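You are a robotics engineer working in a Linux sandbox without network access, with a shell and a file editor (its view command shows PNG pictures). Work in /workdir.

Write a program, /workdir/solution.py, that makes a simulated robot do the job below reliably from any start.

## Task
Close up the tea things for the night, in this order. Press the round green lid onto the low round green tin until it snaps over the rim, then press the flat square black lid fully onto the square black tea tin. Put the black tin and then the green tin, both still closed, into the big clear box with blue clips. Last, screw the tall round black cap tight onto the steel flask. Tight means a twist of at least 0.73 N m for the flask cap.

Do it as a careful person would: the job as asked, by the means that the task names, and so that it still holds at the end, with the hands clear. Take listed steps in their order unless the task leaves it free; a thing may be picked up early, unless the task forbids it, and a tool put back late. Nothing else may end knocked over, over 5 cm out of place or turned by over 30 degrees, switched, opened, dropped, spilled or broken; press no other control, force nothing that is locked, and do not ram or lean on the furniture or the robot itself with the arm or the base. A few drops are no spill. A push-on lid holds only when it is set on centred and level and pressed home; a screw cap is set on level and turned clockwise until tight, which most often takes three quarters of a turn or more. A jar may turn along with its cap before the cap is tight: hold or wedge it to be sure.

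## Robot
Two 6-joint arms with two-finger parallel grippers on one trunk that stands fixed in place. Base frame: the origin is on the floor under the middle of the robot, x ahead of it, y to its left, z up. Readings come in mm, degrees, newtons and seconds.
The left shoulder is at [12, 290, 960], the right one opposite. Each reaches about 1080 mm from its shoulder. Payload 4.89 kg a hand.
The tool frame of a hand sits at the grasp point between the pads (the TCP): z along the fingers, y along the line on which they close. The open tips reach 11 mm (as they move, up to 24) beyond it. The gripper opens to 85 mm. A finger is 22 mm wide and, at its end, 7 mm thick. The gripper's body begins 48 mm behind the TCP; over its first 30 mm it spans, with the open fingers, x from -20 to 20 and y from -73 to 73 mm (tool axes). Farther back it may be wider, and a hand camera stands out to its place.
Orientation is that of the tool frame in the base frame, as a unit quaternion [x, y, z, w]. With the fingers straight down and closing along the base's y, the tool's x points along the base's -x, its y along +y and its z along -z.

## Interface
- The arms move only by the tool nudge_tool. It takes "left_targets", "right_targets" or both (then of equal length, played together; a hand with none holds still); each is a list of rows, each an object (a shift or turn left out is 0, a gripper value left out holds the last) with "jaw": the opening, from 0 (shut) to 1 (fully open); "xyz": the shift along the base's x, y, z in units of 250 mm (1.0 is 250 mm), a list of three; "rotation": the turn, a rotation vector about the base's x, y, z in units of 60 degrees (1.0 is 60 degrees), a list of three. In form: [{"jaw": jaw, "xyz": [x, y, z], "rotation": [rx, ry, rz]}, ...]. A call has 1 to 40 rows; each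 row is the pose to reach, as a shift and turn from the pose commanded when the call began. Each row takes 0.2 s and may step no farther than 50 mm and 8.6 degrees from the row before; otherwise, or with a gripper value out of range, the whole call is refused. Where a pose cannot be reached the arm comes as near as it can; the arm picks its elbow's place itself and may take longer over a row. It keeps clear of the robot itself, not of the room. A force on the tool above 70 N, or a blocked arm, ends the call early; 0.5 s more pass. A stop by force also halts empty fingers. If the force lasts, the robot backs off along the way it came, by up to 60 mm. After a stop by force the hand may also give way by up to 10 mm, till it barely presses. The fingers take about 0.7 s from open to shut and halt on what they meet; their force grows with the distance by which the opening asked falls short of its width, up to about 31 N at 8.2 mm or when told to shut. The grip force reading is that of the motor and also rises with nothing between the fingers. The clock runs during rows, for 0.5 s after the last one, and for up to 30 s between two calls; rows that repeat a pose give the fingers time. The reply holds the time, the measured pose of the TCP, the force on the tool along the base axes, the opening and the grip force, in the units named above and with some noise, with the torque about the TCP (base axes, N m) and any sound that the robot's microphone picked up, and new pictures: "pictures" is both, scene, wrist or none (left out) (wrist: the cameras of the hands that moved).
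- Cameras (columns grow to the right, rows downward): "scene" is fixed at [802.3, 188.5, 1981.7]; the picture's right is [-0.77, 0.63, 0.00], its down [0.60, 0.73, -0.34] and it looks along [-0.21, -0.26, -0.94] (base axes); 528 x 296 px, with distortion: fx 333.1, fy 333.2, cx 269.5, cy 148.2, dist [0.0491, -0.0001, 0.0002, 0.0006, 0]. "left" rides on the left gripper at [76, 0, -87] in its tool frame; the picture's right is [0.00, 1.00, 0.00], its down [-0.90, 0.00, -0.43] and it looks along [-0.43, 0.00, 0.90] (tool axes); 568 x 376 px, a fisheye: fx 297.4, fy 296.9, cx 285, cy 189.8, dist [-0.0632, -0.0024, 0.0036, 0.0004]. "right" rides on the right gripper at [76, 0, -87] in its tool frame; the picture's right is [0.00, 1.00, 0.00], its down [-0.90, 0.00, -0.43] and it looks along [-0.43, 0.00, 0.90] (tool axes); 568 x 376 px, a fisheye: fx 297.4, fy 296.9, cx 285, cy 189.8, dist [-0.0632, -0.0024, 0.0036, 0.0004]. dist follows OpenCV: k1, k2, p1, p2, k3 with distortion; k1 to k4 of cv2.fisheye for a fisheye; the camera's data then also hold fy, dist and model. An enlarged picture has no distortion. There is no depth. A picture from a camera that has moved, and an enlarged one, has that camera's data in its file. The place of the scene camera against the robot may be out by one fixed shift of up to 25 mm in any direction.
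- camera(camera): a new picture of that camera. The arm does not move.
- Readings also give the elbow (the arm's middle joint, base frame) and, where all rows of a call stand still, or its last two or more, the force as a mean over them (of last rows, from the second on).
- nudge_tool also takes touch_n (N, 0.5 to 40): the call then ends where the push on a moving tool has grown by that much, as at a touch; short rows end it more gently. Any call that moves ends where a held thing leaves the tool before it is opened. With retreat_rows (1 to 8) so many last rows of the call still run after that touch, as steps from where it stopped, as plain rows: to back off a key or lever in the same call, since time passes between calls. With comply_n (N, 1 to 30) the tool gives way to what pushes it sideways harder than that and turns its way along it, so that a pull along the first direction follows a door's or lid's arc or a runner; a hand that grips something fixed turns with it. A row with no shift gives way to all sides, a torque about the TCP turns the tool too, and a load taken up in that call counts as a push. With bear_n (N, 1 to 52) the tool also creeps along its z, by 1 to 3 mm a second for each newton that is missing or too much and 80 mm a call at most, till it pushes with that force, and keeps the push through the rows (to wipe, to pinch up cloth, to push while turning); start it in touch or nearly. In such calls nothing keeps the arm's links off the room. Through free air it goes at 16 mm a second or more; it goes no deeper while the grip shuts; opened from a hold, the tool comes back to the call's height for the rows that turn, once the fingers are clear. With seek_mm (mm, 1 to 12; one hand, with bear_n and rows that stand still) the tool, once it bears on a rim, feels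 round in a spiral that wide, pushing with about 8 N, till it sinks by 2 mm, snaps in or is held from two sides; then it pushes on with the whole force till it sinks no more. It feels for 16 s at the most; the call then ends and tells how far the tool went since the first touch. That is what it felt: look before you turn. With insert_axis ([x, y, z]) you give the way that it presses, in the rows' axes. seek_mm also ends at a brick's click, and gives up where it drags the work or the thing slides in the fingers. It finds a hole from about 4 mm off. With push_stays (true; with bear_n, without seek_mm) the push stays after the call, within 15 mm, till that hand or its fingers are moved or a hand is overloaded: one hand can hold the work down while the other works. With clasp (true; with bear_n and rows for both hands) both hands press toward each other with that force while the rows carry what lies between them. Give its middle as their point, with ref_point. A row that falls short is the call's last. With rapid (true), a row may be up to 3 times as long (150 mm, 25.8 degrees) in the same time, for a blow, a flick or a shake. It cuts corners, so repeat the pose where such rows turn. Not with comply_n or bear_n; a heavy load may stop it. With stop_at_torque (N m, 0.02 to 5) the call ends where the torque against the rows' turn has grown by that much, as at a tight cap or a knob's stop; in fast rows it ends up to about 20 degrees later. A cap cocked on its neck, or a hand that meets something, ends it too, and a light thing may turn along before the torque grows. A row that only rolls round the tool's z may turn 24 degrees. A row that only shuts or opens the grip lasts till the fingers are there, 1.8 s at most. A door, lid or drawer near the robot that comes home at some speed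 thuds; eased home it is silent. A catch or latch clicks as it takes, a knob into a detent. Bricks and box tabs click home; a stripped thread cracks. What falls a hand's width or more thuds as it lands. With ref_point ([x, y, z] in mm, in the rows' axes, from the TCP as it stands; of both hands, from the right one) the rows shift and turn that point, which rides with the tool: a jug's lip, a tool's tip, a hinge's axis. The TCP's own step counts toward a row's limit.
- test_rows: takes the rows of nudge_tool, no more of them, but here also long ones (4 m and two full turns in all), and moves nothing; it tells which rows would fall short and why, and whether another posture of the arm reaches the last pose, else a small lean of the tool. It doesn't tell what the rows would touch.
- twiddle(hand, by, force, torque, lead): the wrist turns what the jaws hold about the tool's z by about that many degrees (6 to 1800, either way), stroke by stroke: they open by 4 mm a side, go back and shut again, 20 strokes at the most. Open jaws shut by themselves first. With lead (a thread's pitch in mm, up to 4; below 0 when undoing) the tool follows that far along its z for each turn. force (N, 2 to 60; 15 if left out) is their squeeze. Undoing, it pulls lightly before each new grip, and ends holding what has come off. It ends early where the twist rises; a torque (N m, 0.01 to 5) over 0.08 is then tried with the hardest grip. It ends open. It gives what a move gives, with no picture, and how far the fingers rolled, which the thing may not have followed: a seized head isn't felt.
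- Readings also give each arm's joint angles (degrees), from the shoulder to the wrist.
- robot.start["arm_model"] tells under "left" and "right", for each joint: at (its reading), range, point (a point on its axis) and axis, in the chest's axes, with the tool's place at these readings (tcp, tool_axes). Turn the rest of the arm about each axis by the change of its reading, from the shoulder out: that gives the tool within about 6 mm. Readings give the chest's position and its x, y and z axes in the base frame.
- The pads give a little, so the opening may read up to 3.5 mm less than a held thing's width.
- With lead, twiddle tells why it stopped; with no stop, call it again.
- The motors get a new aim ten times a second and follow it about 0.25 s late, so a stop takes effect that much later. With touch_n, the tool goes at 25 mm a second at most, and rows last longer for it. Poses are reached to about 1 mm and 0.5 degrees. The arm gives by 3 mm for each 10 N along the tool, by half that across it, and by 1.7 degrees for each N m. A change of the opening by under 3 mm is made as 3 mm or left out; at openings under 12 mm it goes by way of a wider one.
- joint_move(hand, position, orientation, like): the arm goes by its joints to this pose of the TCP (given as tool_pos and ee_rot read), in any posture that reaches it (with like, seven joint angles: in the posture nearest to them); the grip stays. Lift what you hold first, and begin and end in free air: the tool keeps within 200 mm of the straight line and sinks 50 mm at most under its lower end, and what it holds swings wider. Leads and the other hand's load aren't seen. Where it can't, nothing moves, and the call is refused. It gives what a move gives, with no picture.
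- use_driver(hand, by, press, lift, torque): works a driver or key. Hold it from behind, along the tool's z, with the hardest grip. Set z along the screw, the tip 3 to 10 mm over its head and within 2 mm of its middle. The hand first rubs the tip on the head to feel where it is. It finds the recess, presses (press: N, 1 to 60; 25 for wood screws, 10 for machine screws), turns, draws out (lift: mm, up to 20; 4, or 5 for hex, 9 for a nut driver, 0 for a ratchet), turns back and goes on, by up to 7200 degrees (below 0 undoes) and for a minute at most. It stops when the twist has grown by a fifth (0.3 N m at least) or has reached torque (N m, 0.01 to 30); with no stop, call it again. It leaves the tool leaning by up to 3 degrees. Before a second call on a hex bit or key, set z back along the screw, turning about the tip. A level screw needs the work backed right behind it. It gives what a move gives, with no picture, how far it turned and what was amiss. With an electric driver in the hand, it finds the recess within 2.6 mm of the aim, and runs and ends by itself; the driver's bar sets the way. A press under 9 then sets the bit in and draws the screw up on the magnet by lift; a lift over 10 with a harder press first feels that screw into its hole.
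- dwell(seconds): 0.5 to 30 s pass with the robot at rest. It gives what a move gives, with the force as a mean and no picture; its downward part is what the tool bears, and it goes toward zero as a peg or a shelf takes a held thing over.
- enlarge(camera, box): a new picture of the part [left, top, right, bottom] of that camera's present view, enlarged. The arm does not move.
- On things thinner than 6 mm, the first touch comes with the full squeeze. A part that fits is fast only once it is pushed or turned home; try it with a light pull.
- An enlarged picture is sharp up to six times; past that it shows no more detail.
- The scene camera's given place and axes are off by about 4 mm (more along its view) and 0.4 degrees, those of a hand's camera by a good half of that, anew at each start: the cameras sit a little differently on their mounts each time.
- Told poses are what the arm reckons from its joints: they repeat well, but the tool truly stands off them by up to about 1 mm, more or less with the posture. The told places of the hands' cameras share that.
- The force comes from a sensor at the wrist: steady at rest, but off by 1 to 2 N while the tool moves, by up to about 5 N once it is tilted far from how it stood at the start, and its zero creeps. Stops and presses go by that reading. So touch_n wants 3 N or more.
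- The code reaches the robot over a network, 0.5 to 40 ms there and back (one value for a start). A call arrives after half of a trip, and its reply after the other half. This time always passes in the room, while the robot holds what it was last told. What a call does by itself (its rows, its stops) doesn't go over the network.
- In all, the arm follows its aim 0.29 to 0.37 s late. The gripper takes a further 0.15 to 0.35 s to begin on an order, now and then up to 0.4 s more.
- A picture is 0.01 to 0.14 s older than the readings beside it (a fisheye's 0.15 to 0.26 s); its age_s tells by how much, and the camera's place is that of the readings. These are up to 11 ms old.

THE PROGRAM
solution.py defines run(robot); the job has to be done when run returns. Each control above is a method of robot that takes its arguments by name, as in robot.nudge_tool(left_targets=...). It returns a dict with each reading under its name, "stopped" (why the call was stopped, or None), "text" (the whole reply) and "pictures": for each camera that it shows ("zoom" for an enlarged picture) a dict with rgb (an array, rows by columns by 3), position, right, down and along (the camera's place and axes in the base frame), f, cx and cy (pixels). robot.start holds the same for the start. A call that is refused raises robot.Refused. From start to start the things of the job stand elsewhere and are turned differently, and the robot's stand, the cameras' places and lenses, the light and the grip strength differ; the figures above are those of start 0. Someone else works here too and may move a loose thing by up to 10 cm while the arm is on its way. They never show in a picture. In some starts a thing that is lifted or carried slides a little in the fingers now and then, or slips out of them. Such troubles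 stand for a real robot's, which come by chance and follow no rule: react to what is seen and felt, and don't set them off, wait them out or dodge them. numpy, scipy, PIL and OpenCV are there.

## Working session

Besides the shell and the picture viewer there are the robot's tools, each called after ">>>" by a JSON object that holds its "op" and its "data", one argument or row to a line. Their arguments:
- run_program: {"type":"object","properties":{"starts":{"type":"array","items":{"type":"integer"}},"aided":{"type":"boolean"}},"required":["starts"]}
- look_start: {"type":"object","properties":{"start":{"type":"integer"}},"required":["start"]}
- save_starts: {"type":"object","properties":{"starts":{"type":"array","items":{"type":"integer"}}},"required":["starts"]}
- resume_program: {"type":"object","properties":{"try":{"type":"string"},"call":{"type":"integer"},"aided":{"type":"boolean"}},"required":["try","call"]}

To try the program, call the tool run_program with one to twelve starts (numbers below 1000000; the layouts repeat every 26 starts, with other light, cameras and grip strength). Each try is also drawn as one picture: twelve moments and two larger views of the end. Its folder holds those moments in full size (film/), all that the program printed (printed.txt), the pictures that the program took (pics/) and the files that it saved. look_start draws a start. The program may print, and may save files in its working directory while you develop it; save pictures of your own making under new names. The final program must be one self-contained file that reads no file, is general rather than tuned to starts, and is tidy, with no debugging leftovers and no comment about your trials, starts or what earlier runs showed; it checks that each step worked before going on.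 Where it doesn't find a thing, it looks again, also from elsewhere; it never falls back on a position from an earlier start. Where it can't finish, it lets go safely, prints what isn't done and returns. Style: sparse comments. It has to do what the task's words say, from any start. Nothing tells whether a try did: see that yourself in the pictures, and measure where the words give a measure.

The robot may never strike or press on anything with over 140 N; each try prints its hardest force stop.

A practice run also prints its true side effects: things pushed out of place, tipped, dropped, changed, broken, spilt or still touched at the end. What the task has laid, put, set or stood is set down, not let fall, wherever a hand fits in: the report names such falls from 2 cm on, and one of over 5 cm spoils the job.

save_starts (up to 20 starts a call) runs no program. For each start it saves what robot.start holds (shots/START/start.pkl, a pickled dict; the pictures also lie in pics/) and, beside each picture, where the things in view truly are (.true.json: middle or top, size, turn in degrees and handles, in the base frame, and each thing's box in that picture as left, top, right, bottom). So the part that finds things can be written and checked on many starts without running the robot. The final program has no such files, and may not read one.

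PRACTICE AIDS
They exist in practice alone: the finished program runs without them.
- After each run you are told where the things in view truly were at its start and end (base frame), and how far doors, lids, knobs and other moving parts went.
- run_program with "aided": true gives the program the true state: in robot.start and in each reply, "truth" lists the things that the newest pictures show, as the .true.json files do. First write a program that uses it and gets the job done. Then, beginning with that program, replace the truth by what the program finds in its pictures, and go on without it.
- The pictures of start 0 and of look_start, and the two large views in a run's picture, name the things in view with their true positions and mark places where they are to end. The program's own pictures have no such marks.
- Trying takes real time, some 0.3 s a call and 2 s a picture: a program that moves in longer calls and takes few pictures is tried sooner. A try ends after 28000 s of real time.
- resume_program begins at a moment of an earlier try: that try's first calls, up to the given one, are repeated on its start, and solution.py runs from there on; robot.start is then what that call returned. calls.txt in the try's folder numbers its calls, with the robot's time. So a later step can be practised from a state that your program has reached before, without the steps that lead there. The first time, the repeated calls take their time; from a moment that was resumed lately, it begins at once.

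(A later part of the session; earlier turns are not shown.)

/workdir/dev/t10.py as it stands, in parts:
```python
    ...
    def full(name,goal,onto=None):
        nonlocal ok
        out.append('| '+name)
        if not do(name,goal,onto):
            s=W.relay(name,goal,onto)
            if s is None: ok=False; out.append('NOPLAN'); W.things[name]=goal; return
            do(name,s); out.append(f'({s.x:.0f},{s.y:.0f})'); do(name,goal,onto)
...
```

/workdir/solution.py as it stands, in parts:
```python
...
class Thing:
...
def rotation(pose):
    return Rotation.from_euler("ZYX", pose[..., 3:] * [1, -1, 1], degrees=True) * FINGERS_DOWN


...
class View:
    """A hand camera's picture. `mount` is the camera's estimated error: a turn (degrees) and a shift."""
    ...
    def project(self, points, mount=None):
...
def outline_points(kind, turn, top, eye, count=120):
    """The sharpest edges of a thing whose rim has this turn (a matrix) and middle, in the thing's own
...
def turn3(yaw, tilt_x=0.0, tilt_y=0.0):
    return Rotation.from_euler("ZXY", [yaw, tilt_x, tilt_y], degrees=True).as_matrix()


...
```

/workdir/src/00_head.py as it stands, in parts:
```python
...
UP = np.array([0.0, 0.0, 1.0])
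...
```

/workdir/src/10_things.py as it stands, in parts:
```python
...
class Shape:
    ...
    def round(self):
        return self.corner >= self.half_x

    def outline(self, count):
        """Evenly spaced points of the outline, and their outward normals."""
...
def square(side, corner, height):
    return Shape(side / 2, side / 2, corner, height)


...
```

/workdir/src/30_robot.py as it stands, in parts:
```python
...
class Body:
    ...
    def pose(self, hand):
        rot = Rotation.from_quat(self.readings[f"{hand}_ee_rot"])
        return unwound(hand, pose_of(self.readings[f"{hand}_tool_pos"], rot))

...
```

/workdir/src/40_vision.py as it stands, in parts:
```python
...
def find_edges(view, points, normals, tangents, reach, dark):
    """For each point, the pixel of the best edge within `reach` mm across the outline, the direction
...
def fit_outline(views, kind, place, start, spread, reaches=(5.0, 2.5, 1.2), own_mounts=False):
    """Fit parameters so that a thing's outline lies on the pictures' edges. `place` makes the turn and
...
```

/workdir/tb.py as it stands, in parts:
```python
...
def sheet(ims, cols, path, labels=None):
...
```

```bash
cd /workdir && cut -c1-230 runs/015_start0/trace.txt | head -230
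```

```text
   0.0 #0   make_safe 
   7.6 #2   survey (black lid,black tin,box,cap,flask,green lid,green tin)
  10.7 #4     . pic0 right at [429.9, -230.3, 1300.0, 0.0, -0.0, 0.1] 
  13.5 #6     . pic1 right at [679.9, -210.0, 1299.8, -0.1, 14.8, 0.0] cap[750.0, -120.0, 873.0]y-90.0t0
  22.9 #9     . pic2 right at [789.8, -119.9, 1340.1, 164.9, -35.1, -0.1] 
  33.2 #13    . pic3 left at [430.1, 229.9, 1299.9, -0.0, -0.0, -0.1] 
  35.9 #15    . pic4 left at [680.1, 209.8, 1299.5, 0.1, 15.1, 0.1] black tin[753.0, 196.0, 906.0]y65.0t0 black lid[650.0, 270.0, 859.0]y-90.0t0
  43.8 #18    . pic5 left at [790.0, 119.9, 1339.7, -164.8, -35.2, 0.1] black tin[753.0, 196.0, 906.0]y65.0t0
  43.8 #18    identify (View,View,View,View,View,View) (black lid,black tin,box,cap,flask,green lid,green tin) -> {green lid(598.0,-39.0,y0.0,f850.0), cap(751.0,-120.0,y0.0,f850.0), black lid(649.0,270.0,y-3.0,f850.0), green tin(5
  43.8 #18  close_tin green tin
  43.8 #18    fetch green lid green lid(562.0,84.0,y0.0,f885.0) green tin
  43.8 #18      take left green lid 0
  43.8 #18        grip_from_above left green lid 0 None
  43.8 #18          calibrate left
  55.9 #21            . pic6 left at [587.0, 74.9, 972.2, -21.0, -0.2, -0.2] green tin[563.0, 86.0, 872.0]y-176.0t0 green lid[600.0, -40.0, 856.0]y-90.0t0
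  55.9 #21            . fit green tin [560.9, 85.77, 0.0] q0.91
  55.9 #21            recognise View green tin -> green tin(560.9,85.8,y0.0,f850.0)
  60.1 #23            . pic7 left at [570.8, 119.8, 1003.4, 73.9, 11.8, 0.3] green tin[563.0, 86.0, 872.0]y-176.0t0
  64.7 #25            . pic8 left at [592.7, 73.3, 1067.8, -21.1, -11.9, 0.1] green tin[563.0, 86.0, 872.0]y-176.0t0 green lid[600.0, -40.0, 856.0]y-90.0t0
  68.9 #27            . pic9 left at [550.0, 62.0, 971.8, -115.8, -0.1, -0.1] green tin[563.0, 86.0, 872.0]y-176.0t0 green lid[600.0, -40.0, 856.0]y-90.0t0
  68.9 #27            . fit green tin [563.38, 86.46, 0.0, 0.09, -0.05, -0.05, -1.45, -1.47, -1.43] q0.92
  72.6 #29          . pic10 left at [621.2, -51.9, 940.7, -30.0, 0.1, 0.1] green lid[600.0, -40.0, 856.0]y-90.0t0
  72.6 #29          . fit green lid [599.94, -39.64, -0.0] q0.97
  72.6 #29          recognise View green lid -> green lid(599.9,-39.6,y-0.0,f850.0)
  72.6 #29          grasp left green lid [599.9, -39.6, 863.0, -30.0, 0.0, 0.0] 23 4
  77.3 #32            . left [600.1, -40.1, 863.0, -30.0, 0.1, 0.1] w85.2 g0.0 F[-0.4, 0.3, 0.1] Mz-0.01  
  79.0 #33            . left [600.1, -40.3, 864.0, -30.0, 0.1, 0.0] w78.8 g31.1 F[-1.5, 0.6, 4.0] Mz-0.02  
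  79.0 #33          grasp  -> True
  79.0 #33        lift left green lid 30
  81.0 #34        lift  -> True
  81.0 #34    fetch  -> left
  81.0 #34    set_on left green tin 11 4 [599.8, -39.9, 892.7, -30.0, -0.1, -0.1]
  83.8 #36      . pic11 left at [594.1, 68.7, 1003.5, -29.9, 11.9, -0.0] green tin[563.0, 86.0, 872.0]y-176.0t0 green lid[595.0, 68.0, 996.0]y-90.0t12
  83.8 #36      . fit green lid [-0.12, -0.77, 0.19] q0.90
  83.8 #36      . fit green lid [3.47, -1.94, -2.19] q0.67
  83.8 #36      . fit green lid [0.35, 9.66, -0.37] q0.51
  83.8 #36      . fit green tin [563.23, 86.79, 0.0] q0.91
  83.8 #36      recognise View green tin -> green tin(563.2,86.8,y0.0,f850.0)
  83.8 #36      lower left green lid(563.2,86.8,y0.0,f885.0) 11 green tin [599.8, -39.9, 892.7, -30.0, -0.1, -0.1]
  86.0 #38        . pic12 left at [563.3, 86.2, 922.7, -30.1, 0.4, -0.0] green tin[563.0, 86.0, 872.0]y-176.0t0 green lid[563.0, 86.0, 915.0]y-90.0t0
  86.0 #38        . fit green lid [-0.44, 0.39, -0.24] q0.88
  86.0 #38        . fit green lid [3.95, -1.17, -2.96] q0.69
  86.0 #38        . fit green lid [0.73, 11.95, -0.79] q0.36
  93.0 #44        . left [563.0, 86.7, 912.3, -30.1, 0.0, -0.1] w78.8 g31.3 F[-1.3, -0.4, -0.5] Mz-0.01  
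  96.3 #45        . left [563.4, 86.7, 898.8, -30.1, 0.1, -0.1] w78.8 g30.8 F[-1.0, -0.5, 1.0] Mz0.0 snap  row 14 (left hand): the force on the tool changed by as much as was asked
  96.3 #45      lower  -> 0.19
  96.3 #45    leave left
  98.0 #46      . left [563.4, 86.7, 898.8, -30.1, 0.1, -0.1] w85.2 g0.2 F[-0.7, -0.2, 0.1] Mz0.0  
 101.6 #49    . pic13 left at [585.8, 73.2, 975.8, -30.1, 0.1, -0.1] green tin[563.0, 87.0, 872.0]y-176.0t0 green lid[563.0, 87.0, 891.0]y-90.0t0
 101.6 #49    . fit closed green tin [562.87, 87.25, -0.0] q0.97
 101.6 #49    recognise View green tin -> closed green tin(562.9,87.3,y-0.0,f850.0)
 101.6 #49    press left green tin
 105.6 #51      . left [562.2, 87.3, 942.1, -30.1, -0.1, -0.1] w0.0 g24.7 F[-0.4, -0.1, -0.6] Mz0.0  
 108.3 #52      . left [562.5, 86.9, 922.2, -30.1, 0.0, -0.1] w0.0 g20.7 F[-1.0, -0.1, 0.8] Mz0.01   row 11 (left hand): the force on the tool changed by as much as was asked
 110.8 #53      . left [562.9, 86.7, 922.1, -30.1, 0.0, -0.1] w0.0 g20.9 F[-0.6, -0.6, 2.4] Mz0.01   row 10 (left hand): the force on the tool changed by as much as was asked
 114.6 #55      . left [562.5, 87.0, 940.9, -30.1, -0.1, -0.1] w85.2 g0.1 F[-1.0, -0.4, -0.2] Mz-0.02  
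 114.6 #55    press  -> 0.10
 114.6 #55  close_tin black tin
 114.6 #55    fetch black lid black lid(754.0,195.0,y-27.0,f948.0) black tin
 114.6 #55      take left black lid 0
 114.6 #55        grip_from_above left black lid 0 None
 117.2 #57          . pic14 left at [674.1, 262.5, 944.2, -17.7, -0.0, 0.2] black tin[753.0, 196.0, 906.0]y65.0t0 black lid[650.0, 270.0, 859.0]y-90.0t0
 117.2 #57          . fit black lid [649.87, 270.2, -0.16] q0.93
 117.2 #57          recognise View black lid -> black lid(649.9,270.2,y-0.2,f850.0)
 117.2 #57          grasp left black lid [649.9, 270.2, 863.0, -0.2, 0.0, 0.0] 28 4
 124.5 #62            . left [650.0, 270.1, 862.6, -0.1, 0.2, -0.1] w85.2 g0.0 F[0.0, 0.0, -0.3] Mz0.0  
 126.2 #63            . left [649.8, 270.2, 863.1, 0.0, 0.2, -0.1] w81.6 g30.4 F[-0.8, 0.2, -0.5] Mz-0.01  
 126.2 #63          grasp  -> True
 126.2 #63        lift left black lid 30
 128.2 #64        lift  -> True
 128.2 #64    fetch  -> left
 128.2 #64    set_on left black tin 11 4 [650.0, 269.7, 893.6, -0.3, 0.2, -0.3]
 132.2 #66      . pic15 left at [785.0, 179.4, 1071.9, -26.6, 12.1, 0.2] black tin[753.0, 196.0, 906.0]y65.0t0 black lid[786.0, 179.0, 1068.0]y-117.0t12
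 132.2 #66      . fit black lid [-0.01, -0.67, -1.01] q0.84
 132.2 #66      . fit black lid [-0.0, -0.69, -1.0] q0.84
 132.2 #66      . fit black lid [-0.94, 1.78, 0.66] q0.59
 132.2 #66      . fit black tin [752.93, 196.11, -25.62] q0.94
 132.2 #66      . fit black tin [721.71, 211.47, -26.79] q0.46
 132.2 #66      . fit black tin [790.41, 177.29, -28.48] q0.42
 132.2 #66      recognise View black tin -> black tin(752.9,196.1,y-25.6,f850.0)
 132.2 #66      lower left black lid(752.9,196.1,y-25.6,f948.0) 11 black tin [650.0, 269.7, 893.6, -0.3, 0.2, -0.3]
 134.6 #68        . pic16 left at [752.2, 196.4, 989.5, -25.1, -0.8, 0.3] black tin[753.0, 196.0, 906.0]y65.0t0 black lid[752.0, 196.0, 985.0]y-115.0t1
 134.6 #68        . fit black lid [1.08, 0.34, -1.49] q0.83
 134.6 #68        . fit black lid [1.06, 0.35, -1.5] q0.83
 134.6 #68        . fit black lid [0.84, 0.97, -2.13] q0.87
 141.9 #74        . left [753.1, 195.7, 975.7, -25.7, -2.9, 0.0] w81.6 g30.4 F[-0.7, -0.1, 0.0] Mz0.0  
 144.5 #75        . left [753.3, 195.7, 969.3, -25.7, -2.4, 0.0] w81.6 g30.5 F[-1.4, 0.4, 2.6] Mz-0.02   row 10 (left hand): the force on the tool changed by as much as was asked
 144.5 #75      lower  -> 7.95
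 148.5 #78      . pic17 left at [804.4, 171.8, 1061.3, -25.7, -1.0, -0.3] black tin[753.0, 196.0, 906.0]y65.0t0 black lid[805.0, 172.0, 1051.0]y-116.0t0
 148.5 #78      . fit black lid [-0.81, 5.08, 1.19] q0.83
 148.5 #78      . fit black lid [-0.81, 5.07, 1.2] q0.82
 148.5 #78      . fit black lid [-1.07, 6.22, -0.21] q0.84
 148.5 #78      . fit black tin [752.63, 196.27, -25.38] q0.98
 148.5 #78      . fit black tin [783.08, 181.72, -25.75] q0.58
 148.5 #78      . fit black tin [718.19, 212.16, -24.66] q0.31
 148.5 #78      recognise View black tin -> black tin(752.6,196.3,y-25.4,f850.0)
 148.5 #78      lower left black lid(752.6,196.3,y-25.4,f948.0) 11 black tin [650.0, 269.7, 893.6, -0.3, 0.2, -0.3]
 150.9 #80        . pic18 left at [752.3, 196.4, 995.9, -25.1, -3.7, -0.1] black tin[753.0, 196.0, 906.0]y65.0t0 black lid[752.0, 197.0, 986.0]y-115.0t3
 150.9 #80        . fit black lid [-0.15, 0.51, -0.3] q0.82
 150.9 #80        . fit black lid [-0.15, 0.49, -0.27] q0.82
 150.9 #80        . fit black lid [-0.25, 0.97, -0.85] q0.82
 154.1 #82        . left [752.5, 196.4, 983.9, -25.1, -3.7, -0.1] w81.6 g31.1 F[-1.2, 0.6, 0.0] Mz0.01   row 4 (left hand): the force on the tool changed by as much as was asked
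 154.1 #82      lower  -> 15.79
 157.9 #85      . pic19 left at [804.1, 171.9, 1063.4, -25.1, -0.2, -0.3] black tin[753.0, 196.0, 906.0]y65.0t0 black lid[804.0, 172.0, 1053.0]y-115.0t1
 157.9 #85      . fit black lid [0.28, -0.28, -0.11] q0.83
 157.9 #85      . fit black lid [0.28, -0.28, -0.11] q0.83
 157.9 #85      . fit black lid [-1.26, 4.23, 0.18] q0.51
 157.9 #85      . fit black tin [752.78, 196.27, -25.99] q0.95
 157.9 #85      recognise View black tin -> black tin(752.8,196.3,y-26.0,f850.0)
 157.9 #85      lower left black lid(752.8,196.3,y-26.0,f948.0) 11 black tin [650.0, 269.7, 893.6, -0.3, 0.2, -0.3]
 160.3 #87        . pic20 left at [752.4, 196.2, 998.0, -25.7, -3.6, -0.2] black tin[753.0, 196.0, 906.0]y65.0t0 black lid[752.0, 196.0, 988.0]y-116.0t3
 160.3 #87        . fit black lid [0.59, -0.16, -0.33] q0.83
 160.3 #87        . fit black lid [0.58, -0.16, -0.34] q0.83
 160.3 #87        . fit black lid [-0.85, 4.1, 0.15] q0.50
 167.8 #93        . left [752.7, 196.2, 983.8, -26.1, -3.6, -0.1] w81.6 g30.4 F[-1.5, -0.2, 0.3] Mz0.01   row 4 (left hand): the force on the tool changed by as much as was asked
 167.8 #93      lower  -> 16.18
Trouble: the black lid does not go onto the black tin.
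 169.7 #94  make_safe 
 169.7 #94    set_down left black lid(649.9,270.2,y-0.2,f850.0)
 169.7 #94      lower left black lid(649.9,270.2,y-0.2,f850.0) 4
 173.9 #96        . pic21 left at [650.7, 270.6, 884.5, 0.1, -3.7, -0.1] black tin[753.0, 196.0, 906.0]y65.0t0 black lid[650.0, 271.0, 875.0]y-90.0t3
 173.9 #96        . fit black lid [-0.41, 0.35, -0.38] q0.75
 173.9 #96        . fit black lid [-0.39, 0.29, -0.31] q0.74
 173.9 #96        . fit black lid [-1.75, 4.18, 0.38] q0.50
 176.4 #98        . left [650.0, 269.8, 883.4, 0.1, -4.4, -0.2] w81.6 g30.6 F[-1.2, -0.4, -0.1] Mz-0.01  
 179.1 #99        . left [650.3, 269.7, 871.4, 0.1, -4.4, -0.1] w81.6 g30.9 F[-1.3, 0.0, 1.0] Mz0.01   row 11 (left hand): the force on the tool changed by as much as was asked
 179.1 #99      lower  -> 1.40
 179.1 #99      leave left 850.00
 180.8 #100       . left [650.3, 269.8, 871.4, 0.1, -4.4, -0.1] w85.2 g0.0 F[-0.7, 0.0, 0.3] Mz0.0  
 186.7 #102 survey (black lid,black tin,box,cap,flask,green tin)
 189.8 #104   . pic22 right at [429.8, -229.2, 1299.6, -0.1, 0.1, -0.1] 
 192.5 #106   . pic23 right at [680.1, -209.2, 1299.6, -0.3, 15.1, 0.1] cap[750.0, -120.0, 873.0]y-90.0t0
 202.0 #109   . pic24 right at [789.8, -119.5, 1339.3, 164.7, -35.0, -0.2] 
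 212.3 #113   . pic25 left at [429.7, 230.3, 1299.8, 0.0, -0.0, -0.1] 
 215.0 #115   . pic26 left at [679.8, 210.5, 1299.9, 0.1, 15.2, -0.1] black tin[753.0, 196.0, 906.0]y65.0t0 black lid[650.0, 270.0, 859.0]y-90.0t0
 222.9 #118   . pic27 left at [789.6, 120.4, 1339.8, -164.8, -35.2, 0.1] black tin[753.0, 196.0, 906.0]y65.0t0
 222.9 #118   identify (View,View,View,View,View,View) (black lid,black tin,box,cap,flask,green tin) -> {closed green tin(562.0,87.0,y0.0,f850.0), cap(751.0,-120.0,y0.0,f850.0), black lid(649.0,270.0,y-3.0,f850.0), box(802.0,-345.
 222.9 #118 close_tin black tin
 222.9 #118   fetch black lid black lid(754.0,195.0,y-21.0,f948.0) black tin
 222.9 #118     take left black lid 0
 222.9 #118       grip_from_above left black lid 0 None
 234.3 #121         . pic28 left at [674.2, 262.2, 944.6, -17.9, -0.0, 0.2] black tin[753.0, 196.0, 906.0]y65.0t0 black lid[650.0, 270.0, 859.0]y-90.0t0
 234.3 #121         . fit black lid [650.23, 270.39, -0.51] q0.95
 234.3 #121         recognise View black lid -> black lid(650.2,270.4,y-0.5,f850.0)
 234.3 #121         grasp left black lid [650.2, 270.4, 863.0, -0.5, 0.0, 0.0] 28 4
 238.5 #123           . left [650.3, 270.8, 862.5, -0.5, -0.2, 0.1] w85.2 g0.1 F[-0.9, -0.3, -0.5] Mz-0.01  
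 240.6 #124           . left [650.3, 270.5, 863.2, -0.5, -0.2, -0.0] w81.6 g30.4 F[-1.0, -0.2, 0.1] Mz-0.01  
 240.6 #124         grasp  -> True
 240.6 #124       lift left black lid 30
 242.6 #125       lift  -> True
 242.6 #125   fetch  -> left
 242.6 #125   set_on left black tin 11 4 [650.2, 270.4, 893.0, -0.5, 0.0, 0.0]
 246.6 #127     . pic29 left at [786.4, 182.8, 1072.8, -20.6, 12.2, 0.1] black tin[753.0, 196.0, 906.0]y65.0t0 black lid[788.0, 183.0, 1069.0]y-110.0t12
 246.6 #127     . fit black lid [-0.01, -1.32, -0.3] q0.82
 246.6 #127     . fit black lid [-0.02, -1.3, -0.32] q0.81
 246.6 #127     . fit black lid [-1.21, 1.99, 0.25] q0.68
 246.6 #127     . fit black tin [752.85, 196.2, -25.54] q0.97
 246.6 #127     . fit black tin [786.19, 179.44, -27.59] q0.48
 246.6 #127     . fit black tin [721.03, 210.48, -23.43] q0.44
 246.6 #127     recognise View black tin -> black tin(752.8,196.2,y-25.5,f850.0)
 246.6 #127     lower left black lid(752.8,196.2,y-25.5,f948.0) 11 black tin [650.2, 270.4, 893.0, -0.5, 0.0, 0.0]
 249.0 #129       . pic30 left at [752.9, 196.1, 989.6, -25.5, -0.5, 0.2] black tin[753.0, 196.0, 906.0]y65.0t0 black lid[753.0, 196.0, 986.0]y-115.0t0
 249.0 #129       . fit black lid [0.19, 0.13, -0.37] q0.79
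 249.0 #129       . fit black lid [2.03, -0.39, -1.45] q0.67
 249.0 #129       . fit black lid [1.22, 2.55, -0.62] q0.59
 252.1 #131       . left [752.9, 196.4, 974.0, -25.5, -0.5, 0.2] w81.6 g30.7 F[-0.5, 0.0, 0.2] Mz0.0  
 255.3 #132       . left [753.0, 196.1, 962.6, -25.5, -0.4, 0.3] w81.6 g30.8 F[-1.0, 0.2, 1.8] Mz0.0   row 14 (left hand): the force on the tool changed by as much as was asked
 255.3 #132     lower  -> 2.59
 255.3 #132   leave left
 257.0 #133     . left [753.2, 196.1, 961.6, -25.5, -0.9, 0.3] w85.2 g0.1 F[-0.7, 0.0, 0.0] Mz0.0  
 260.6 #136   . pic31 left at [776.6, 185.5, 1042.8, -25.7, -0.2, -0.3] black tin[753.0, 196.0, 906.0]y65.0t0 black lid[753.0, 196.0, 958.0]y-115.0t0
 260.6 #136   . fit closed black tin [753.56, 196.12, -25.85] q0.99
 260.6 #136   recognise View black tin -> closed black tin(753.6,196.1,y-25.9,f850.0)
 260.6 #136   press left black tin
 264.9 #138     . left [753.1, 196.8, 1010.1, -25.5, -0.1, -0.2] w0.0 g24.3 F[-0.6, -0.6, 0.4] Mz0.0  
 267.6 #139     . left [753.5, 196.5, 991.8, -25.5, -0.1, -0.2] w0.0 g21.5 F[-1.3, 0.0, 1.4] Mz0.01   row 11 (left hand): the force on the tool changed by as much as was asked
 270.6 #140     . left [753.1, 196.4, 990.5, -25.5, 0.2, -0.1] w0.0 g21.4 F[-1.0, 0.1, 3.8] Mz-0.01 snap  row 11 (left hand): the force on the tool changed by as much as was asked
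 274.3 #142     . left [752.7, 196.5, 1009.1, -25.5, 0.2, -0.1] w85.2 g0.0 F[-0.6, -0.1, -0.8] Mz0.0  
 274.3 #142   press  -> 0.50
 274.3 #142 stow_tin black tin
 278.8 #143   study_box right
 278.8 #143     calibrate right
 283.9 #145       . pic32 right at [583.5, 103.0, 975.3, 34.4, -0.1, 0.0] green tin[564.0, 87.0, 872.0]y-176.0t0 green lid[564.0, 87.0, 891.0]y-90.0t0
 283.9 #145       . fit closed green tin [562.78, 87.52, -0.0] q0.42
 283.9 #145       recognise View green tin -> None
 286.3 #147       . pic33 right at [543.0, 74.9, 1139.9, 34.4, -0.1, 0.0] green tin[564.0, 87.0, 872.0]y-176.0t0 green lid[564.0, 87.0, 891.0]y-90.0t0
 286.3 #147       . fit closed green tin [565.63, 86.17, 0.0] q0.51
 286.3 #147       recognise View green tin -> None
Trouble: the green tin is not where it was seen.
 286.3 #147 make_safe 
 291.1 #148 survey (black tin,box,cap,flask,green tin)
 294.1 #150   . pic34 right at [430.1, -228.9, 1299.3, 0.3, -0.1, 0.1] 
 296.9 #152   . pic35 right at [679.9, -208.8, 1299.4, 0.3, 15.1, -0.3] cap[750.0, -120.0, 873.0]y-90.0t0
 306.4 #155   . pic36 right at [789.8, -118.9, 1339.4, 165.0, -35.0, -0.1] 
 316.6 #159   . pic37 left at [430.3, 229.8, 1298.9, -0.1, -0.2, -0.2] 
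 319.4 #161   . pic38 left at [680.1, 210.0, 1299.4, -0.1, 14.6, -0.1] black tin[753.0, 196.0, 906.0]y65.0t0 black lid[753.0, 196.0, 957.0]y-115.0t0
 327.2 #164   . pic39 left at [789.6, 120.2, 1338.9, -165.1, -35.5, -0.3] black tin[753.0, 196.0, 906.0]y65.0t0 black lid[753.0, 196.0, 957.0]y-115.0t0
 327.2 #164   identify (View,View,View,View,View,View) (black tin,box,cap,flask,green tin) -> {closed black tin(754.0,198.0,y-27.0,f850.0), cap(751.0,-120.0,y0.0,f850.0), closed green tin(562.0,87.0,y0.0,f850.0), box(796.0,-339.0,
 327.2 #164 stow_tin black tin
 337.4 #166   study_box right
 337.4 #166     calibrate right
 342.5 #168       . pic40 right at [583.6, 102.6, 974.9, 34.4, -0.2, -0.2] green tin[564.0, 87.0, 872.0]y-176.0t0 green lid[564.0, 87.0, 891.0]y-90.0t0
 342.5 #168       . fit closed green tin [565.48, 85.16, -0.0] q0.41
 342.5 #168       recognise View green tin -> None
 344.9 #170       . pic41 right at [543.6, 75.1, 1140.2, 34.4, -0.2, -0.2] green tin[564.0, 87.0, 872.0]y-176.0t0 green lid[564.0, 87.0, 891.0]y-90.0t0
 344.9 #170       . fit closed green tin [565.2, 87.24, -0.0] q0.50
 344.9 #170       recognise View green tin -> None
Trouble: the green tin is not where it was seen.
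 344.9 #170 make_safe 
 349.6 #171 survey (black tin,box,cap,flask,green tin)
 352.7 #173   . pic42 right at [430.0, -229.0, 1299.3, 0.2, 0.1, -0.0] 
 355.4 #175   . pic43 right at [679.9, -208.6, 1299.0, 0.1, 14.9, 0.2] cap[750.0, -120.0, 873.0]y-90.0t0
 364.9 #178   . pic44 right at [789.6, -119.0, 1339.4, 165.2, -35.0, 0.2] 
 375.1 #182   . pic45 left at [430.2, 229.8, 1298.8, -0.0, -0.3, -0.2] 
 377.8 #184   . pic46 left at [680.1, 209.8, 1299.0, -0.0, 14.8, 0.1] black tin[753.0, 196.0, 906.0]y65.0t0 black lid[753.0, 196.0, 957.0]y-115.0t0
 385.7 #187   . pic47 left at [790.1, 120.1, 1338.8, -165.1, -35.2, -0.5] black tin[753.0, 196.0, 906.0]y65.0t0 black lid[753.0, 196.0, 957.0]y-115.0t0
 385.7 #187   identify (View,View,View,View,View,View) (black tin,box,cap,flask,green tin) -> {closed black tin(754.0,195.0,y-27.0,f850.0), cap(751.0,-120.0,y0.0,f850.0), closed green tin(562.0,84.0,y0.0,f850.0), box(802.0,-345.0,
 385.7 #187 stow_tin black tin
 395.9 #189   study_box right
 395.9 #189     calibrate right
 401.0 #191       . pic48 right at [583.6, 100.1, 975.6, 34.3, -0.1, -0.2] green tin[564.0, 87.0, 872.0]y-176.0t0 green lid[564.0, 87.0, 891.0]y-90.0t0
 401.0 #191       . fit closed green tin [565.2, 84.78, -0.0] q0.42
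 401.0 #191       recognise View green tin -> None
 403.4 #193       . pic49 right at [542.7, 71.9, 1140.4, 34.2, -0.1, -0.2] green tin[564.0, 87.0, 872.0]y-176.0t0 green lid[564.0, 87.0, 891.0]y-90.0t0
 403.4 #193       . fit closed green tin [566.03, 86.0, -0.0] q0.48
 403.4 #193       recognise View green tin -> None
Trouble: the green tin is not where it was seen.
 403.4 #193 make_safe 
 408.1 #194 survey (black tin,box,cap,flask,green tin)
 411.2 #196   . pic50 right at [430.2, -229.4, 1299.6, 0.1, 0.1, -0.0] 
```

View /workdir/runs/015_start0/film.png

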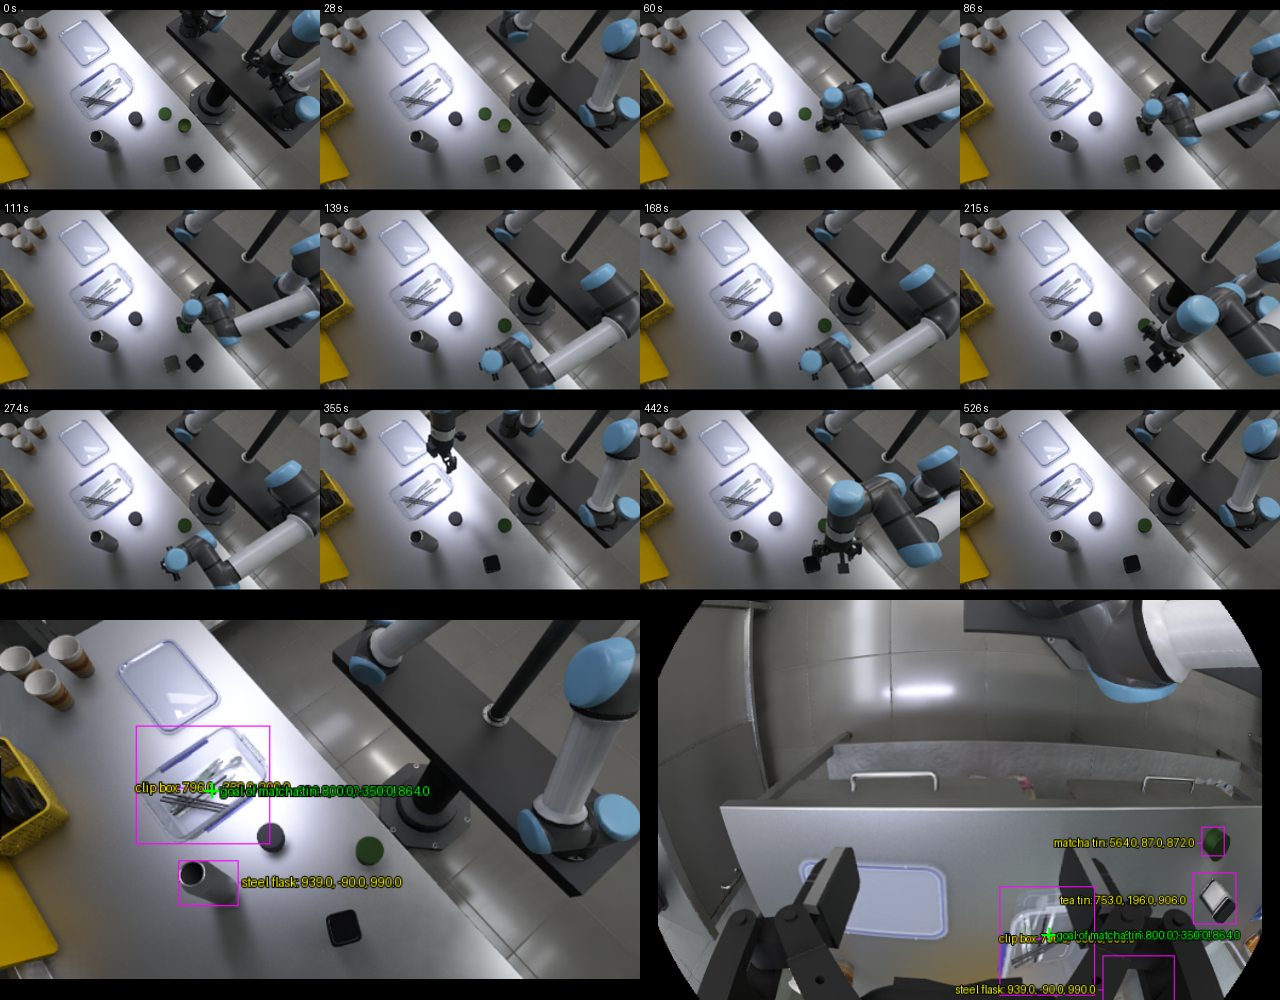

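```bash
cd /workdir && ls -la --time-style=full-iso runs/015_start0 | head -20; cat tb.py; cat dev/load.py
```

```text
total 20388
drwxr-xr-x  4 agent agent     4096 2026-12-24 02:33:24.729083572 +0000 .
drwxr-xr-x 34 agent agent     4096 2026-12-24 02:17:02.641042149 +0000 ..
-rw-r--r--  1 agent agent     5099 1970-01-01 00:00:00.000000000 +0000 calls.txt
drwxr-xr-x  2 agent agent     4096 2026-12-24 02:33:24.625083568 +0000 film
-rw-r--r--  1 agent agent  1317965 1970-01-01 00:00:00.000000000 +0000 film.png
-rw-r--r--  1 agent agent 19431118 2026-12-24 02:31:36.041078988 +0000 log.pkl
drwxr-xr-x  2 agent agent     4096 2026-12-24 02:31:31.079633559 +0000 pics
-rw-r--r--  1 agent agent      530 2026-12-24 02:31:36.017078987 +0000 printed.txt
-rw-r--r--  1 agent agent    72442 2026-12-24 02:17:02.648751239 +0000 solution.py
-rw-r--r--  1 agent agent    22813 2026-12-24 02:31:36.017078987 +0000 trace.txt
import pickle, json, numpy as np, cv2
from PIL import Image
def sheet(ims, cols, path, labels=None):
    h=max(i.shape[0] for i in ims); w=max(i.shape[1] for i in ims)
    rows=(len(ims)+cols-1)//cols
    S=np.zeros((rows*h,cols*w,3),np.uint8)
    for k,i in enumerate(ims):
        i=np.ascontiguousarray(i).copy()
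        if labels: cv2.putText(i,str(labels[k]),(4,16),0,0.6,(255,0,255),2)
        S[k//cols*h:k//cols*h+i.shape[0],k%cols*w:k%cols*w+i.shape[1]]=i
    Image.fromarray(S).save(path)
def st(n): return pickle.load(open(f'/workdir/shots/{n}/start.pkl','rb'))
def tr(n):
    d={}
    for c in ('scene','left','right'):
        for t in json.load(open(f'/workdir/shots/{n}/pics/000_{c}.true.json'))['things']: d[t['name']]=t
    return d
import sys, glob, time; sys.path[:0]=['/workdir','/workdir/dev']
from tb import *
exec(''.join(open(f).read() for f in sorted(glob.glob('/workdir/src/[0-9]*.py'))))
np.set_printoptions(precision=2,suppress=True,linewidth=200)
def mkview(s, mount=None, opening=85):
    tag,p,l=s
    return View(p,np.zeros(6) if mount is None else mount, opening)
def layout(n):
    t=tr(n%26); bx,by=t['clip box']['centre'][:2]
    T=lambda k,n:Thing(k,*t[n]['centre'][:2],t[n]['yaw'])
    return {'green lid':Thing('green lid',bx-196,by+310),'black lid':Thing('black lid',bx-146,by+620),'cap':Thing('cap',bx-46,by+230),
      'green tin':T('green tin','matcha tin'),'black tin':T('black tin','tea tin'),'flask':T('flask','steel flask'),'box':Thing('box',bx+4,by)}
def survey_data(n):
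    f=glob.glob(f'/workdir/runs/01[23]_start{n}/saved.pkl')[0]
    return pickle.load(open(f,'rb'))
```

```bash
cd /workdir && for d in runs/013_*; do echo $d $(stat -c '%y' $d/solution.py | cut -c12-19) $(stat -c '%y' $d/printed.txt | cut -c12-19); done
cat > dev/logv.py <<'EOF'
from load import *
def getlog(run):
    return pickle.load(open(glob.glob(f'/workdir/runs/{run}*/log.pkl')[0],'rb'))
def lview(e, mount=None):
    p={**e['pic'],'rgb':cv2.imdecode(e['png'],1)}
    m=e['mount'] if mount is None else mount
    return View(p,np.zeros(6) if m is None else m,e['width'])
def lthing(d): return Thing(**d)
NAMES = {'green tin': 'matcha tin', 'black tin': 'tea tin', 'flask': 'steel flask', 'green lid': 'matcha tin lid', 'black lid': 'lid', 'cap': 'flask cap', 'box': 'clip box'}
def ltruth(e,name):
    for t in e['truth'] or []:
        if t['name']==NAMES[name]: return t
def overlay(v, items, scale=2, crop=None, gain=1.0):
    """items: (kind, turn, top, colour)"""
    im=np.clip(v.camera['rgb']*gain,0,255).astype(np.uint8)
    im=cv2.resize(im,None,fx=scale,fy=scale,interpolation=cv2.INTER_CUBIC)
    allp=[]
    for kind,turn,top,col in items:
        pts,n,t=outline_points(kind,turn,top,v.position,80)
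        px=v.project(pts@turn.T+top); allp.append(px)
        for q in px: cv2.circle(im,(int((q[0]+.5)*scale),int((q[1]+.5)*scale)),1,col,-1)
    if crop:
        c=np.concatenate(allp).mean(0)*scale; r=crop
        x0=int(np.clip(c[0]-r,0,im.shape[1]-2*r)); y0=int(np.clip(c[1]-r,0,im.shape[0]-2*r))
        im=im[y0:y0+2*r,x0:x0+2*r]
    return im
def item(t,col=(255,0,0)): return (t.kind,turn3(t.yaw),t.rim_middle,col)
def helditem(e,col=(255,255,0)):
    h=e['hold']; ax=rotation(e['pose']).as_matrix()
    return (h['origin']['kind'],ax@h['turn'],e['pose'][:3]+ax@h['middle'],col)
EOF
cat > dev/t11.py <<'EOF'
from logv import *
L=getlog('015')
ims=[]
for i in (13,32,33):
    e=L[i]; v=lview(e); ims.append(overlay(v,[item(Thing('closed green tin',563.5,87))],3,310,1.3))
for i in (15,16,30):
    e=L[i]; v=lview(e); ims.append(overlay(v,[helditem(e)],2,310,2.0))
sheet(ims,3,'/workdir/pics/a.png')
EOF
rm -f pics/a.png; cd dev && python t11.py
```

```text
runs/013_start36 01:23:12 01:23:54
runs/013_start37 01:22:10 01:22:53
runs/013_start38 01:24:23 01:25:05
runs/013_start39 01:22:10 01:22:50
runs/013_start40 01:22:12 01:22:54
runs/013_start41 01:24:16 01:24:58
runs/013_start42 01:23:16 01:23:56
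runs/013_start43 01:23:16 01:23:57
runs/013_start44 01:23:21 01:24:00
runs/013_start45 01:22:10 01:22:53
```

View /workdir/pics/a.png

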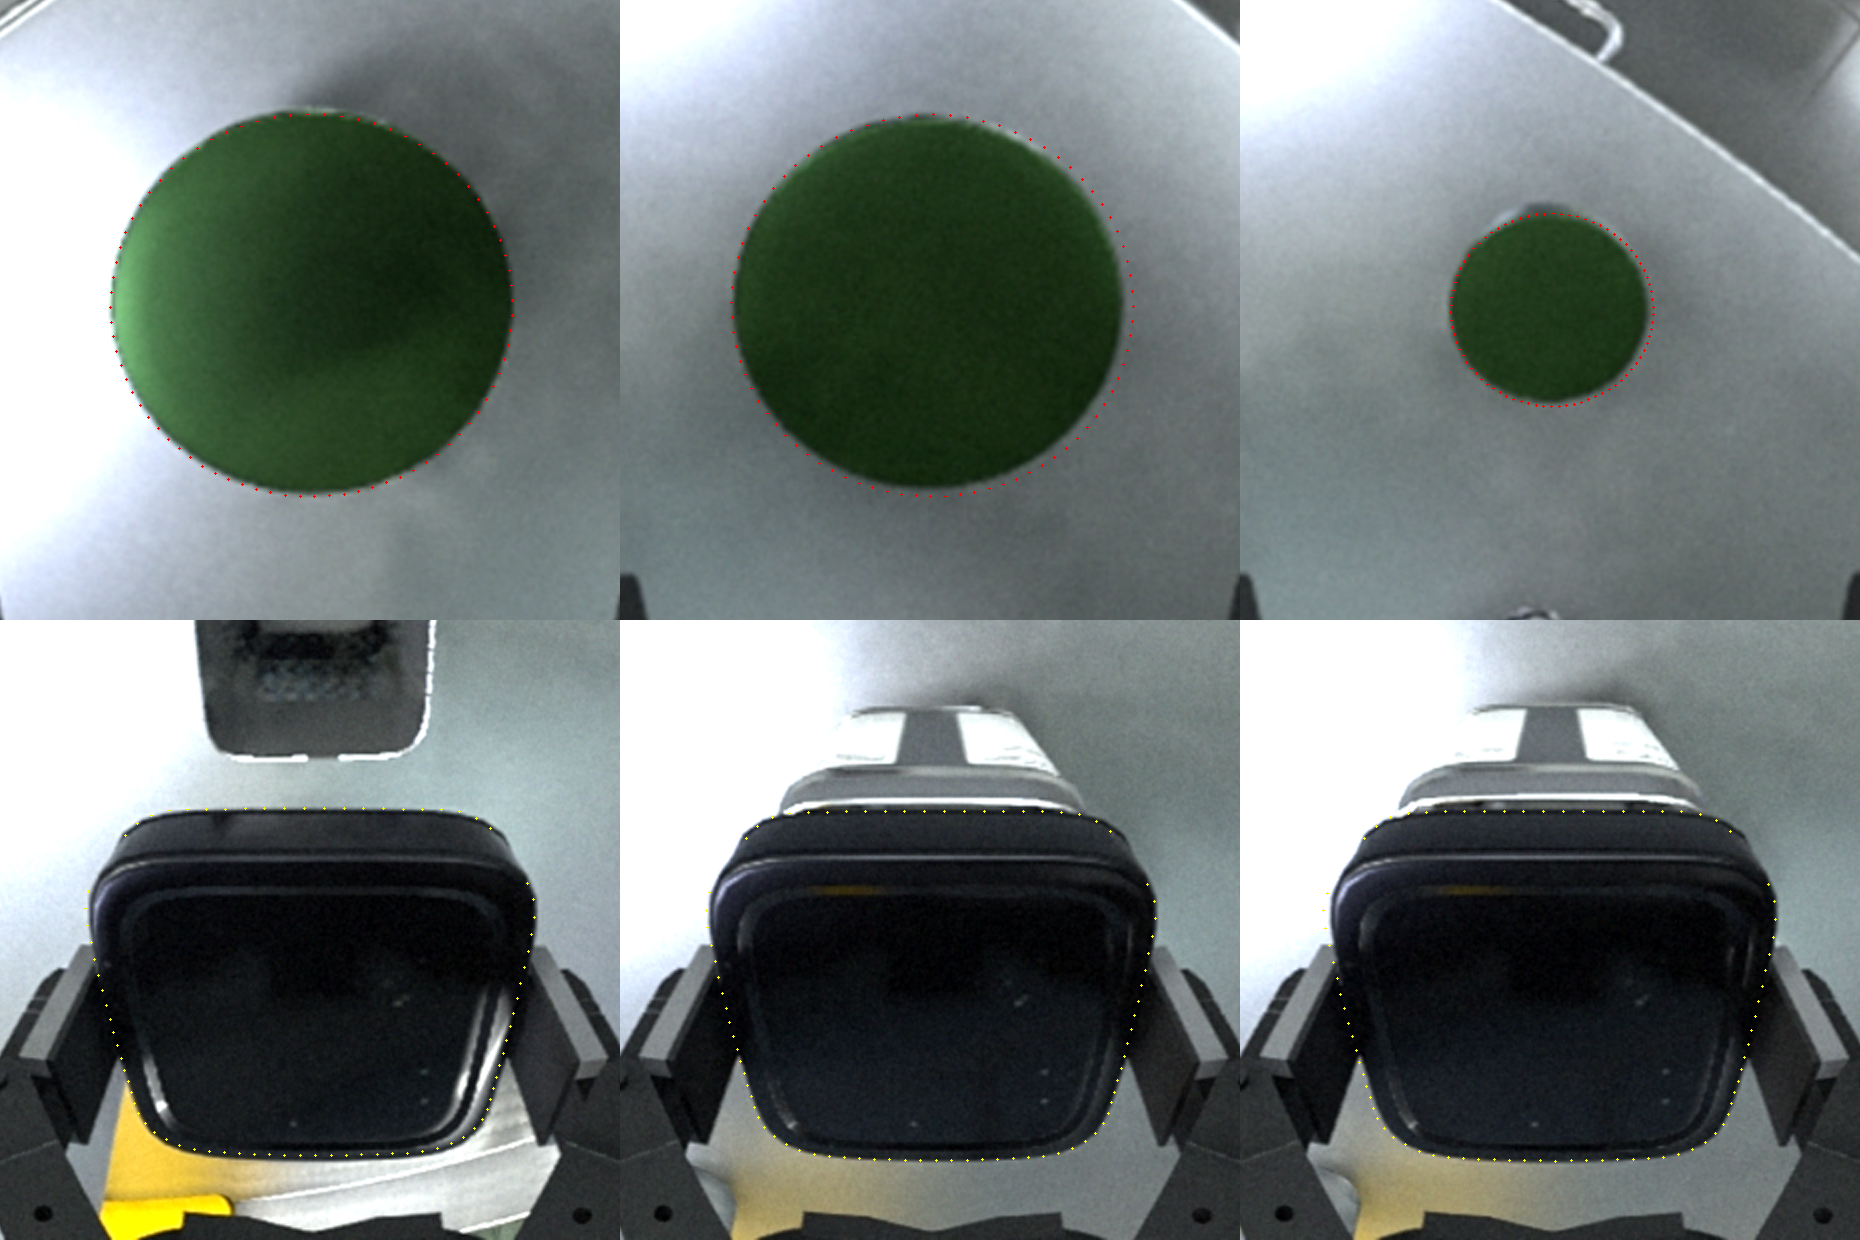

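```bash
cd /workdir && cat > dev/t12.py <<'EOF'
from logv import *
L=getlog(sys.argv[1])
first={}
prev=None
for i,e in enumerate(L):
    h=e['hold']
    if h is None or h['name']=='flask': prev=None; continue
    if prev is None or prev!=h['origin']: base=h; prev=h['origin']
    v=lview(e); pose=e['pose']; ax=rotation(pose).as_matrix()
    mid=base['middle']*[1,0,1]; turn=base['turn']; kind=h['origin']['kind']
    t=ltruth(e,h['name']); 
    c=ax.T@(np.array(t['centre'])-pose[:3]) if t else None
    def place(p):
        return ax@turn3(p[3],0,p[4])@turn, pose[:3]+ax@(mid-p[0]*turn[:,2]+[p[1],p[2],0])
    out=[]
    for spread in ([6,0.3,0.5,0.5,0.01],[6,0.3,0.5,0.5,3],[6,3,0.5,0.5,3]):
        fits=[fit_outline([v],kind,place,[d,0,0,0,0],spread,(5,2.5,1.0)) for d in (0,8)]
        p,q=max(fits,key=lambda f:f[1]); out.append(f'{p} q{q:.2f}')
    print(i,kind,c,t and t['tilt'],*out)
EOF
cd dev && python t12.py 015
```

```text
11 green lid [ 0.44 -0.15  7.57] 12 [-0.8   0.01  0.28  0.    0.  ] q0.95 [-1.39 -0.03  0.16  0.    1.09] q0.84 [-0.99 -0.46  0.18  0.    0.91] q0.86
12 green lid [ 0.21 -0.32  7.7 ] 0 [-0.84 -0.01  0.3   0.   -0.  ] q0.87 [-0.83 -0.01  0.3   0.   -0.02] q0.87 [-0.79 -0.07  0.3   0.    0.  ] q0.89
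15 black lid [-0.23  0.08  4.04] 12 [-1.2   0.04  0.14 -0.04 -0.  ] q0.84 [-0.32 -0.07  0.24 -0.03 -1.48] q0.94 [-0.13 -0.17  0.26 -0.02 -1.63] q0.97
16 black lid [-0.05 -0.47  4.5 ] 1 [-1.19  0.03  0.1  -0.06 -0.  ] q0.72 [-0.12  0.05  0.22 -0.01 -1.76] q0.86 [-0.27  0.94  0.17 -0.05 -2.45] q0.89
17 black lid [-0.63  0.5  10.29] 0 [ 4.23  0.07 -0.05 -0.03 -0.  ] q0.80 [ 5.45 -0.05  0.19 -0.03 -1.83] q0.92 [ 5.81 -0.18  0.27 -0.01 -2.2 ] q0.96
18 black lid [-0.12  0.44  9.91] 3 [ 4.38  0.04 -0.01 -0.02 -0.  ] q0.79 [ 5.32 -0.04  0.15  0.01 -1.39] q0.85 [ 5.77 -0.21  0.28  0.03 -1.82] q0.90
19 black lid [ 0.1  0.1 10.4] 1 [ 4.3   0.08 -0.03 -0.03 -0.  ] q0.80 [ 5.82 -0.    0.31  0.01 -2.27] q0.96 [ 5.84 -0.01  0.31  0.01 -2.28] q0.96
20 black lid [-0.35 -0.31 10.  ] 3 [ 4.37  0.02 -0.01 -0.03 -0.  ] q0.63 [ 5.94  0.    0.33 -0.01 -2.39] q0.87 [ 5.81  0.4   0.24 -0.02 -2.63] q0.89
21 black lid [0.09 0.42 9.52] 3 [ 4.24  0.06  0.03 -0.05 -0.  ] q0.73 [ 5.65  0.07  0.29 -0.02 -2.17] q0.90 [ 5.11  0.33  0.16 -0.04 -1.79] q0.83
29 black lid [-0.59  0.74  4.02] 12 [-1.43 -0.02  0.12 -0.04 -0.  ] q0.80 [-1.06 -0.05  0.13 -0.04 -0.62] q0.80 [-0.17 -0.35  0.38 -0.02 -1.55] q0.95
30 black lid [-0.17 -0.06  3.6 ] 0 [-1.34  0.07  0.12 -0.04 -0.  ] q0.78 [-0.43 -0.03  0.29 -0.03 -1.49] q0.95 [ 1.07  1.26 -0.08  0.03 -0.74] q0.58
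```

```bash
cd /workdir && cat > dev/t13.py <<'EOF'
from logv import *
L=getlog('015')
cases=[]
for i in (14,28): cases.append((lview(L[i]),turn3(-0.3),np.array([650.,270.2,867])))
cases.append((lview(L[31]),turn3(-25.8),np.array([753.4,196.1,966.5])))
for i,b in ((15,15),(16,15),(29,29),(30,29)):
    e=L[i]; h=L[b]['hold']; ax=rotation(e['pose']).as_matrix()
    cases.append((lview(e),ax@h['turn'],e['pose'][:3]+ax@(h['middle']*[1,0,1])))
def pts(p,turn,top,eye,mask=None):
    a,n=square(p[0],p[1],0).outline(160); b,_=square(p[3],p[4],0).outline(160)
    a=np.c_[a,np.full(160,p[2])]; b=np.c_[b,np.full(160,-17+p[5])]; n=np.c_[n,np.zeros(160)]
    eye=(eye-top)@turn
    if mask is None: mask=((eye-a)*n).sum(1)>0.05*abs(eye[2])*max(0,(p[3]-p[0])/2/17/0.05)*-1
    a[mask]=b[mask]
    return a,n,mask
p=np.r_[76.7,14.5,0,76.7,14.5,0,np.zeros(2*len(cases))]; p0=p.copy()
for reach in (2.5,1.5,1,1):
    found=[]
    for k,(v,turn,top) in enumerate(cases):
        top=top+np.r_[p[6+2*k:8+2*k],0]
        a,n,mask=pts(p,turn,top,v.position)
        found.append((mask,*find_edges(v,a@turn.T+top,n@turn.T,np.cross(UP,n)@turn.T,reach,True)))
    def miss(q):
        out=[]
        for k,((v,turn,top),(mask,ed,ac,w,vis)) in enumerate(zip(cases,found)):
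            top=top+np.r_[q[6+2*k:8+2*k],0]
            a,n,_=pts(q,turn,top,v.position,mask)
            out.append(((v.project(a@turn.T+top)-ed)*ac).sum(1)*w)
        return out
    p=least_squares(lambda q:np.r_[np.concatenate(miss(q)),(q-p0)/np.r_[3,3,1.5,3,3,0.5,np.full(len(q)-6,0.1)]],p,loss='soft_l1').x
    print(p,[round(float(np.sqrt((m**2).mean())),2) for m in miss(p)])
EOF
cd dev && python t13.py
```

```text
[75.23 14.04  1.92 77.09 15.28  0.75 -0.05  0.13  0.16  0.37 -0.38  0.31  0.25  0.24 -0.32  0.46  0.51  0.36 -0.01  0.52] [0.68, 0.61, 0.52, 0.56, 0.76, 0.57, 1.27]
[75.13 14.51  2.11 77.5  15.42  1.92 -0.    0.13  0.29  0.37 -0.37  0.32  0.1   0.37 -0.42  0.55  0.34  0.44  0.06  0.5 ] [0.45, 0.44, 0.5, 0.46, 0.78, 0.49, 0.95]
[75.12 14.63  2.12 77.48 15.02  2.21  0.    0.12  0.28  0.37 -0.36  0.32  0.05  0.42 -0.31  0.5   0.26  0.5   0.12  0.46] [0.45, 0.42, 0.51, 0.39, 0.74, 0.41, 0.4]
[75.12 14.64  2.11 77.44 14.92  2.18  0.    0.12  0.29  0.37 -0.37  0.32  0.05  0.41 -0.27  0.48  0.26  0.49  0.12  0.46] [0.45, 0.43, 0.5, 0.38, 0.67, 0.41, 0.38]
```

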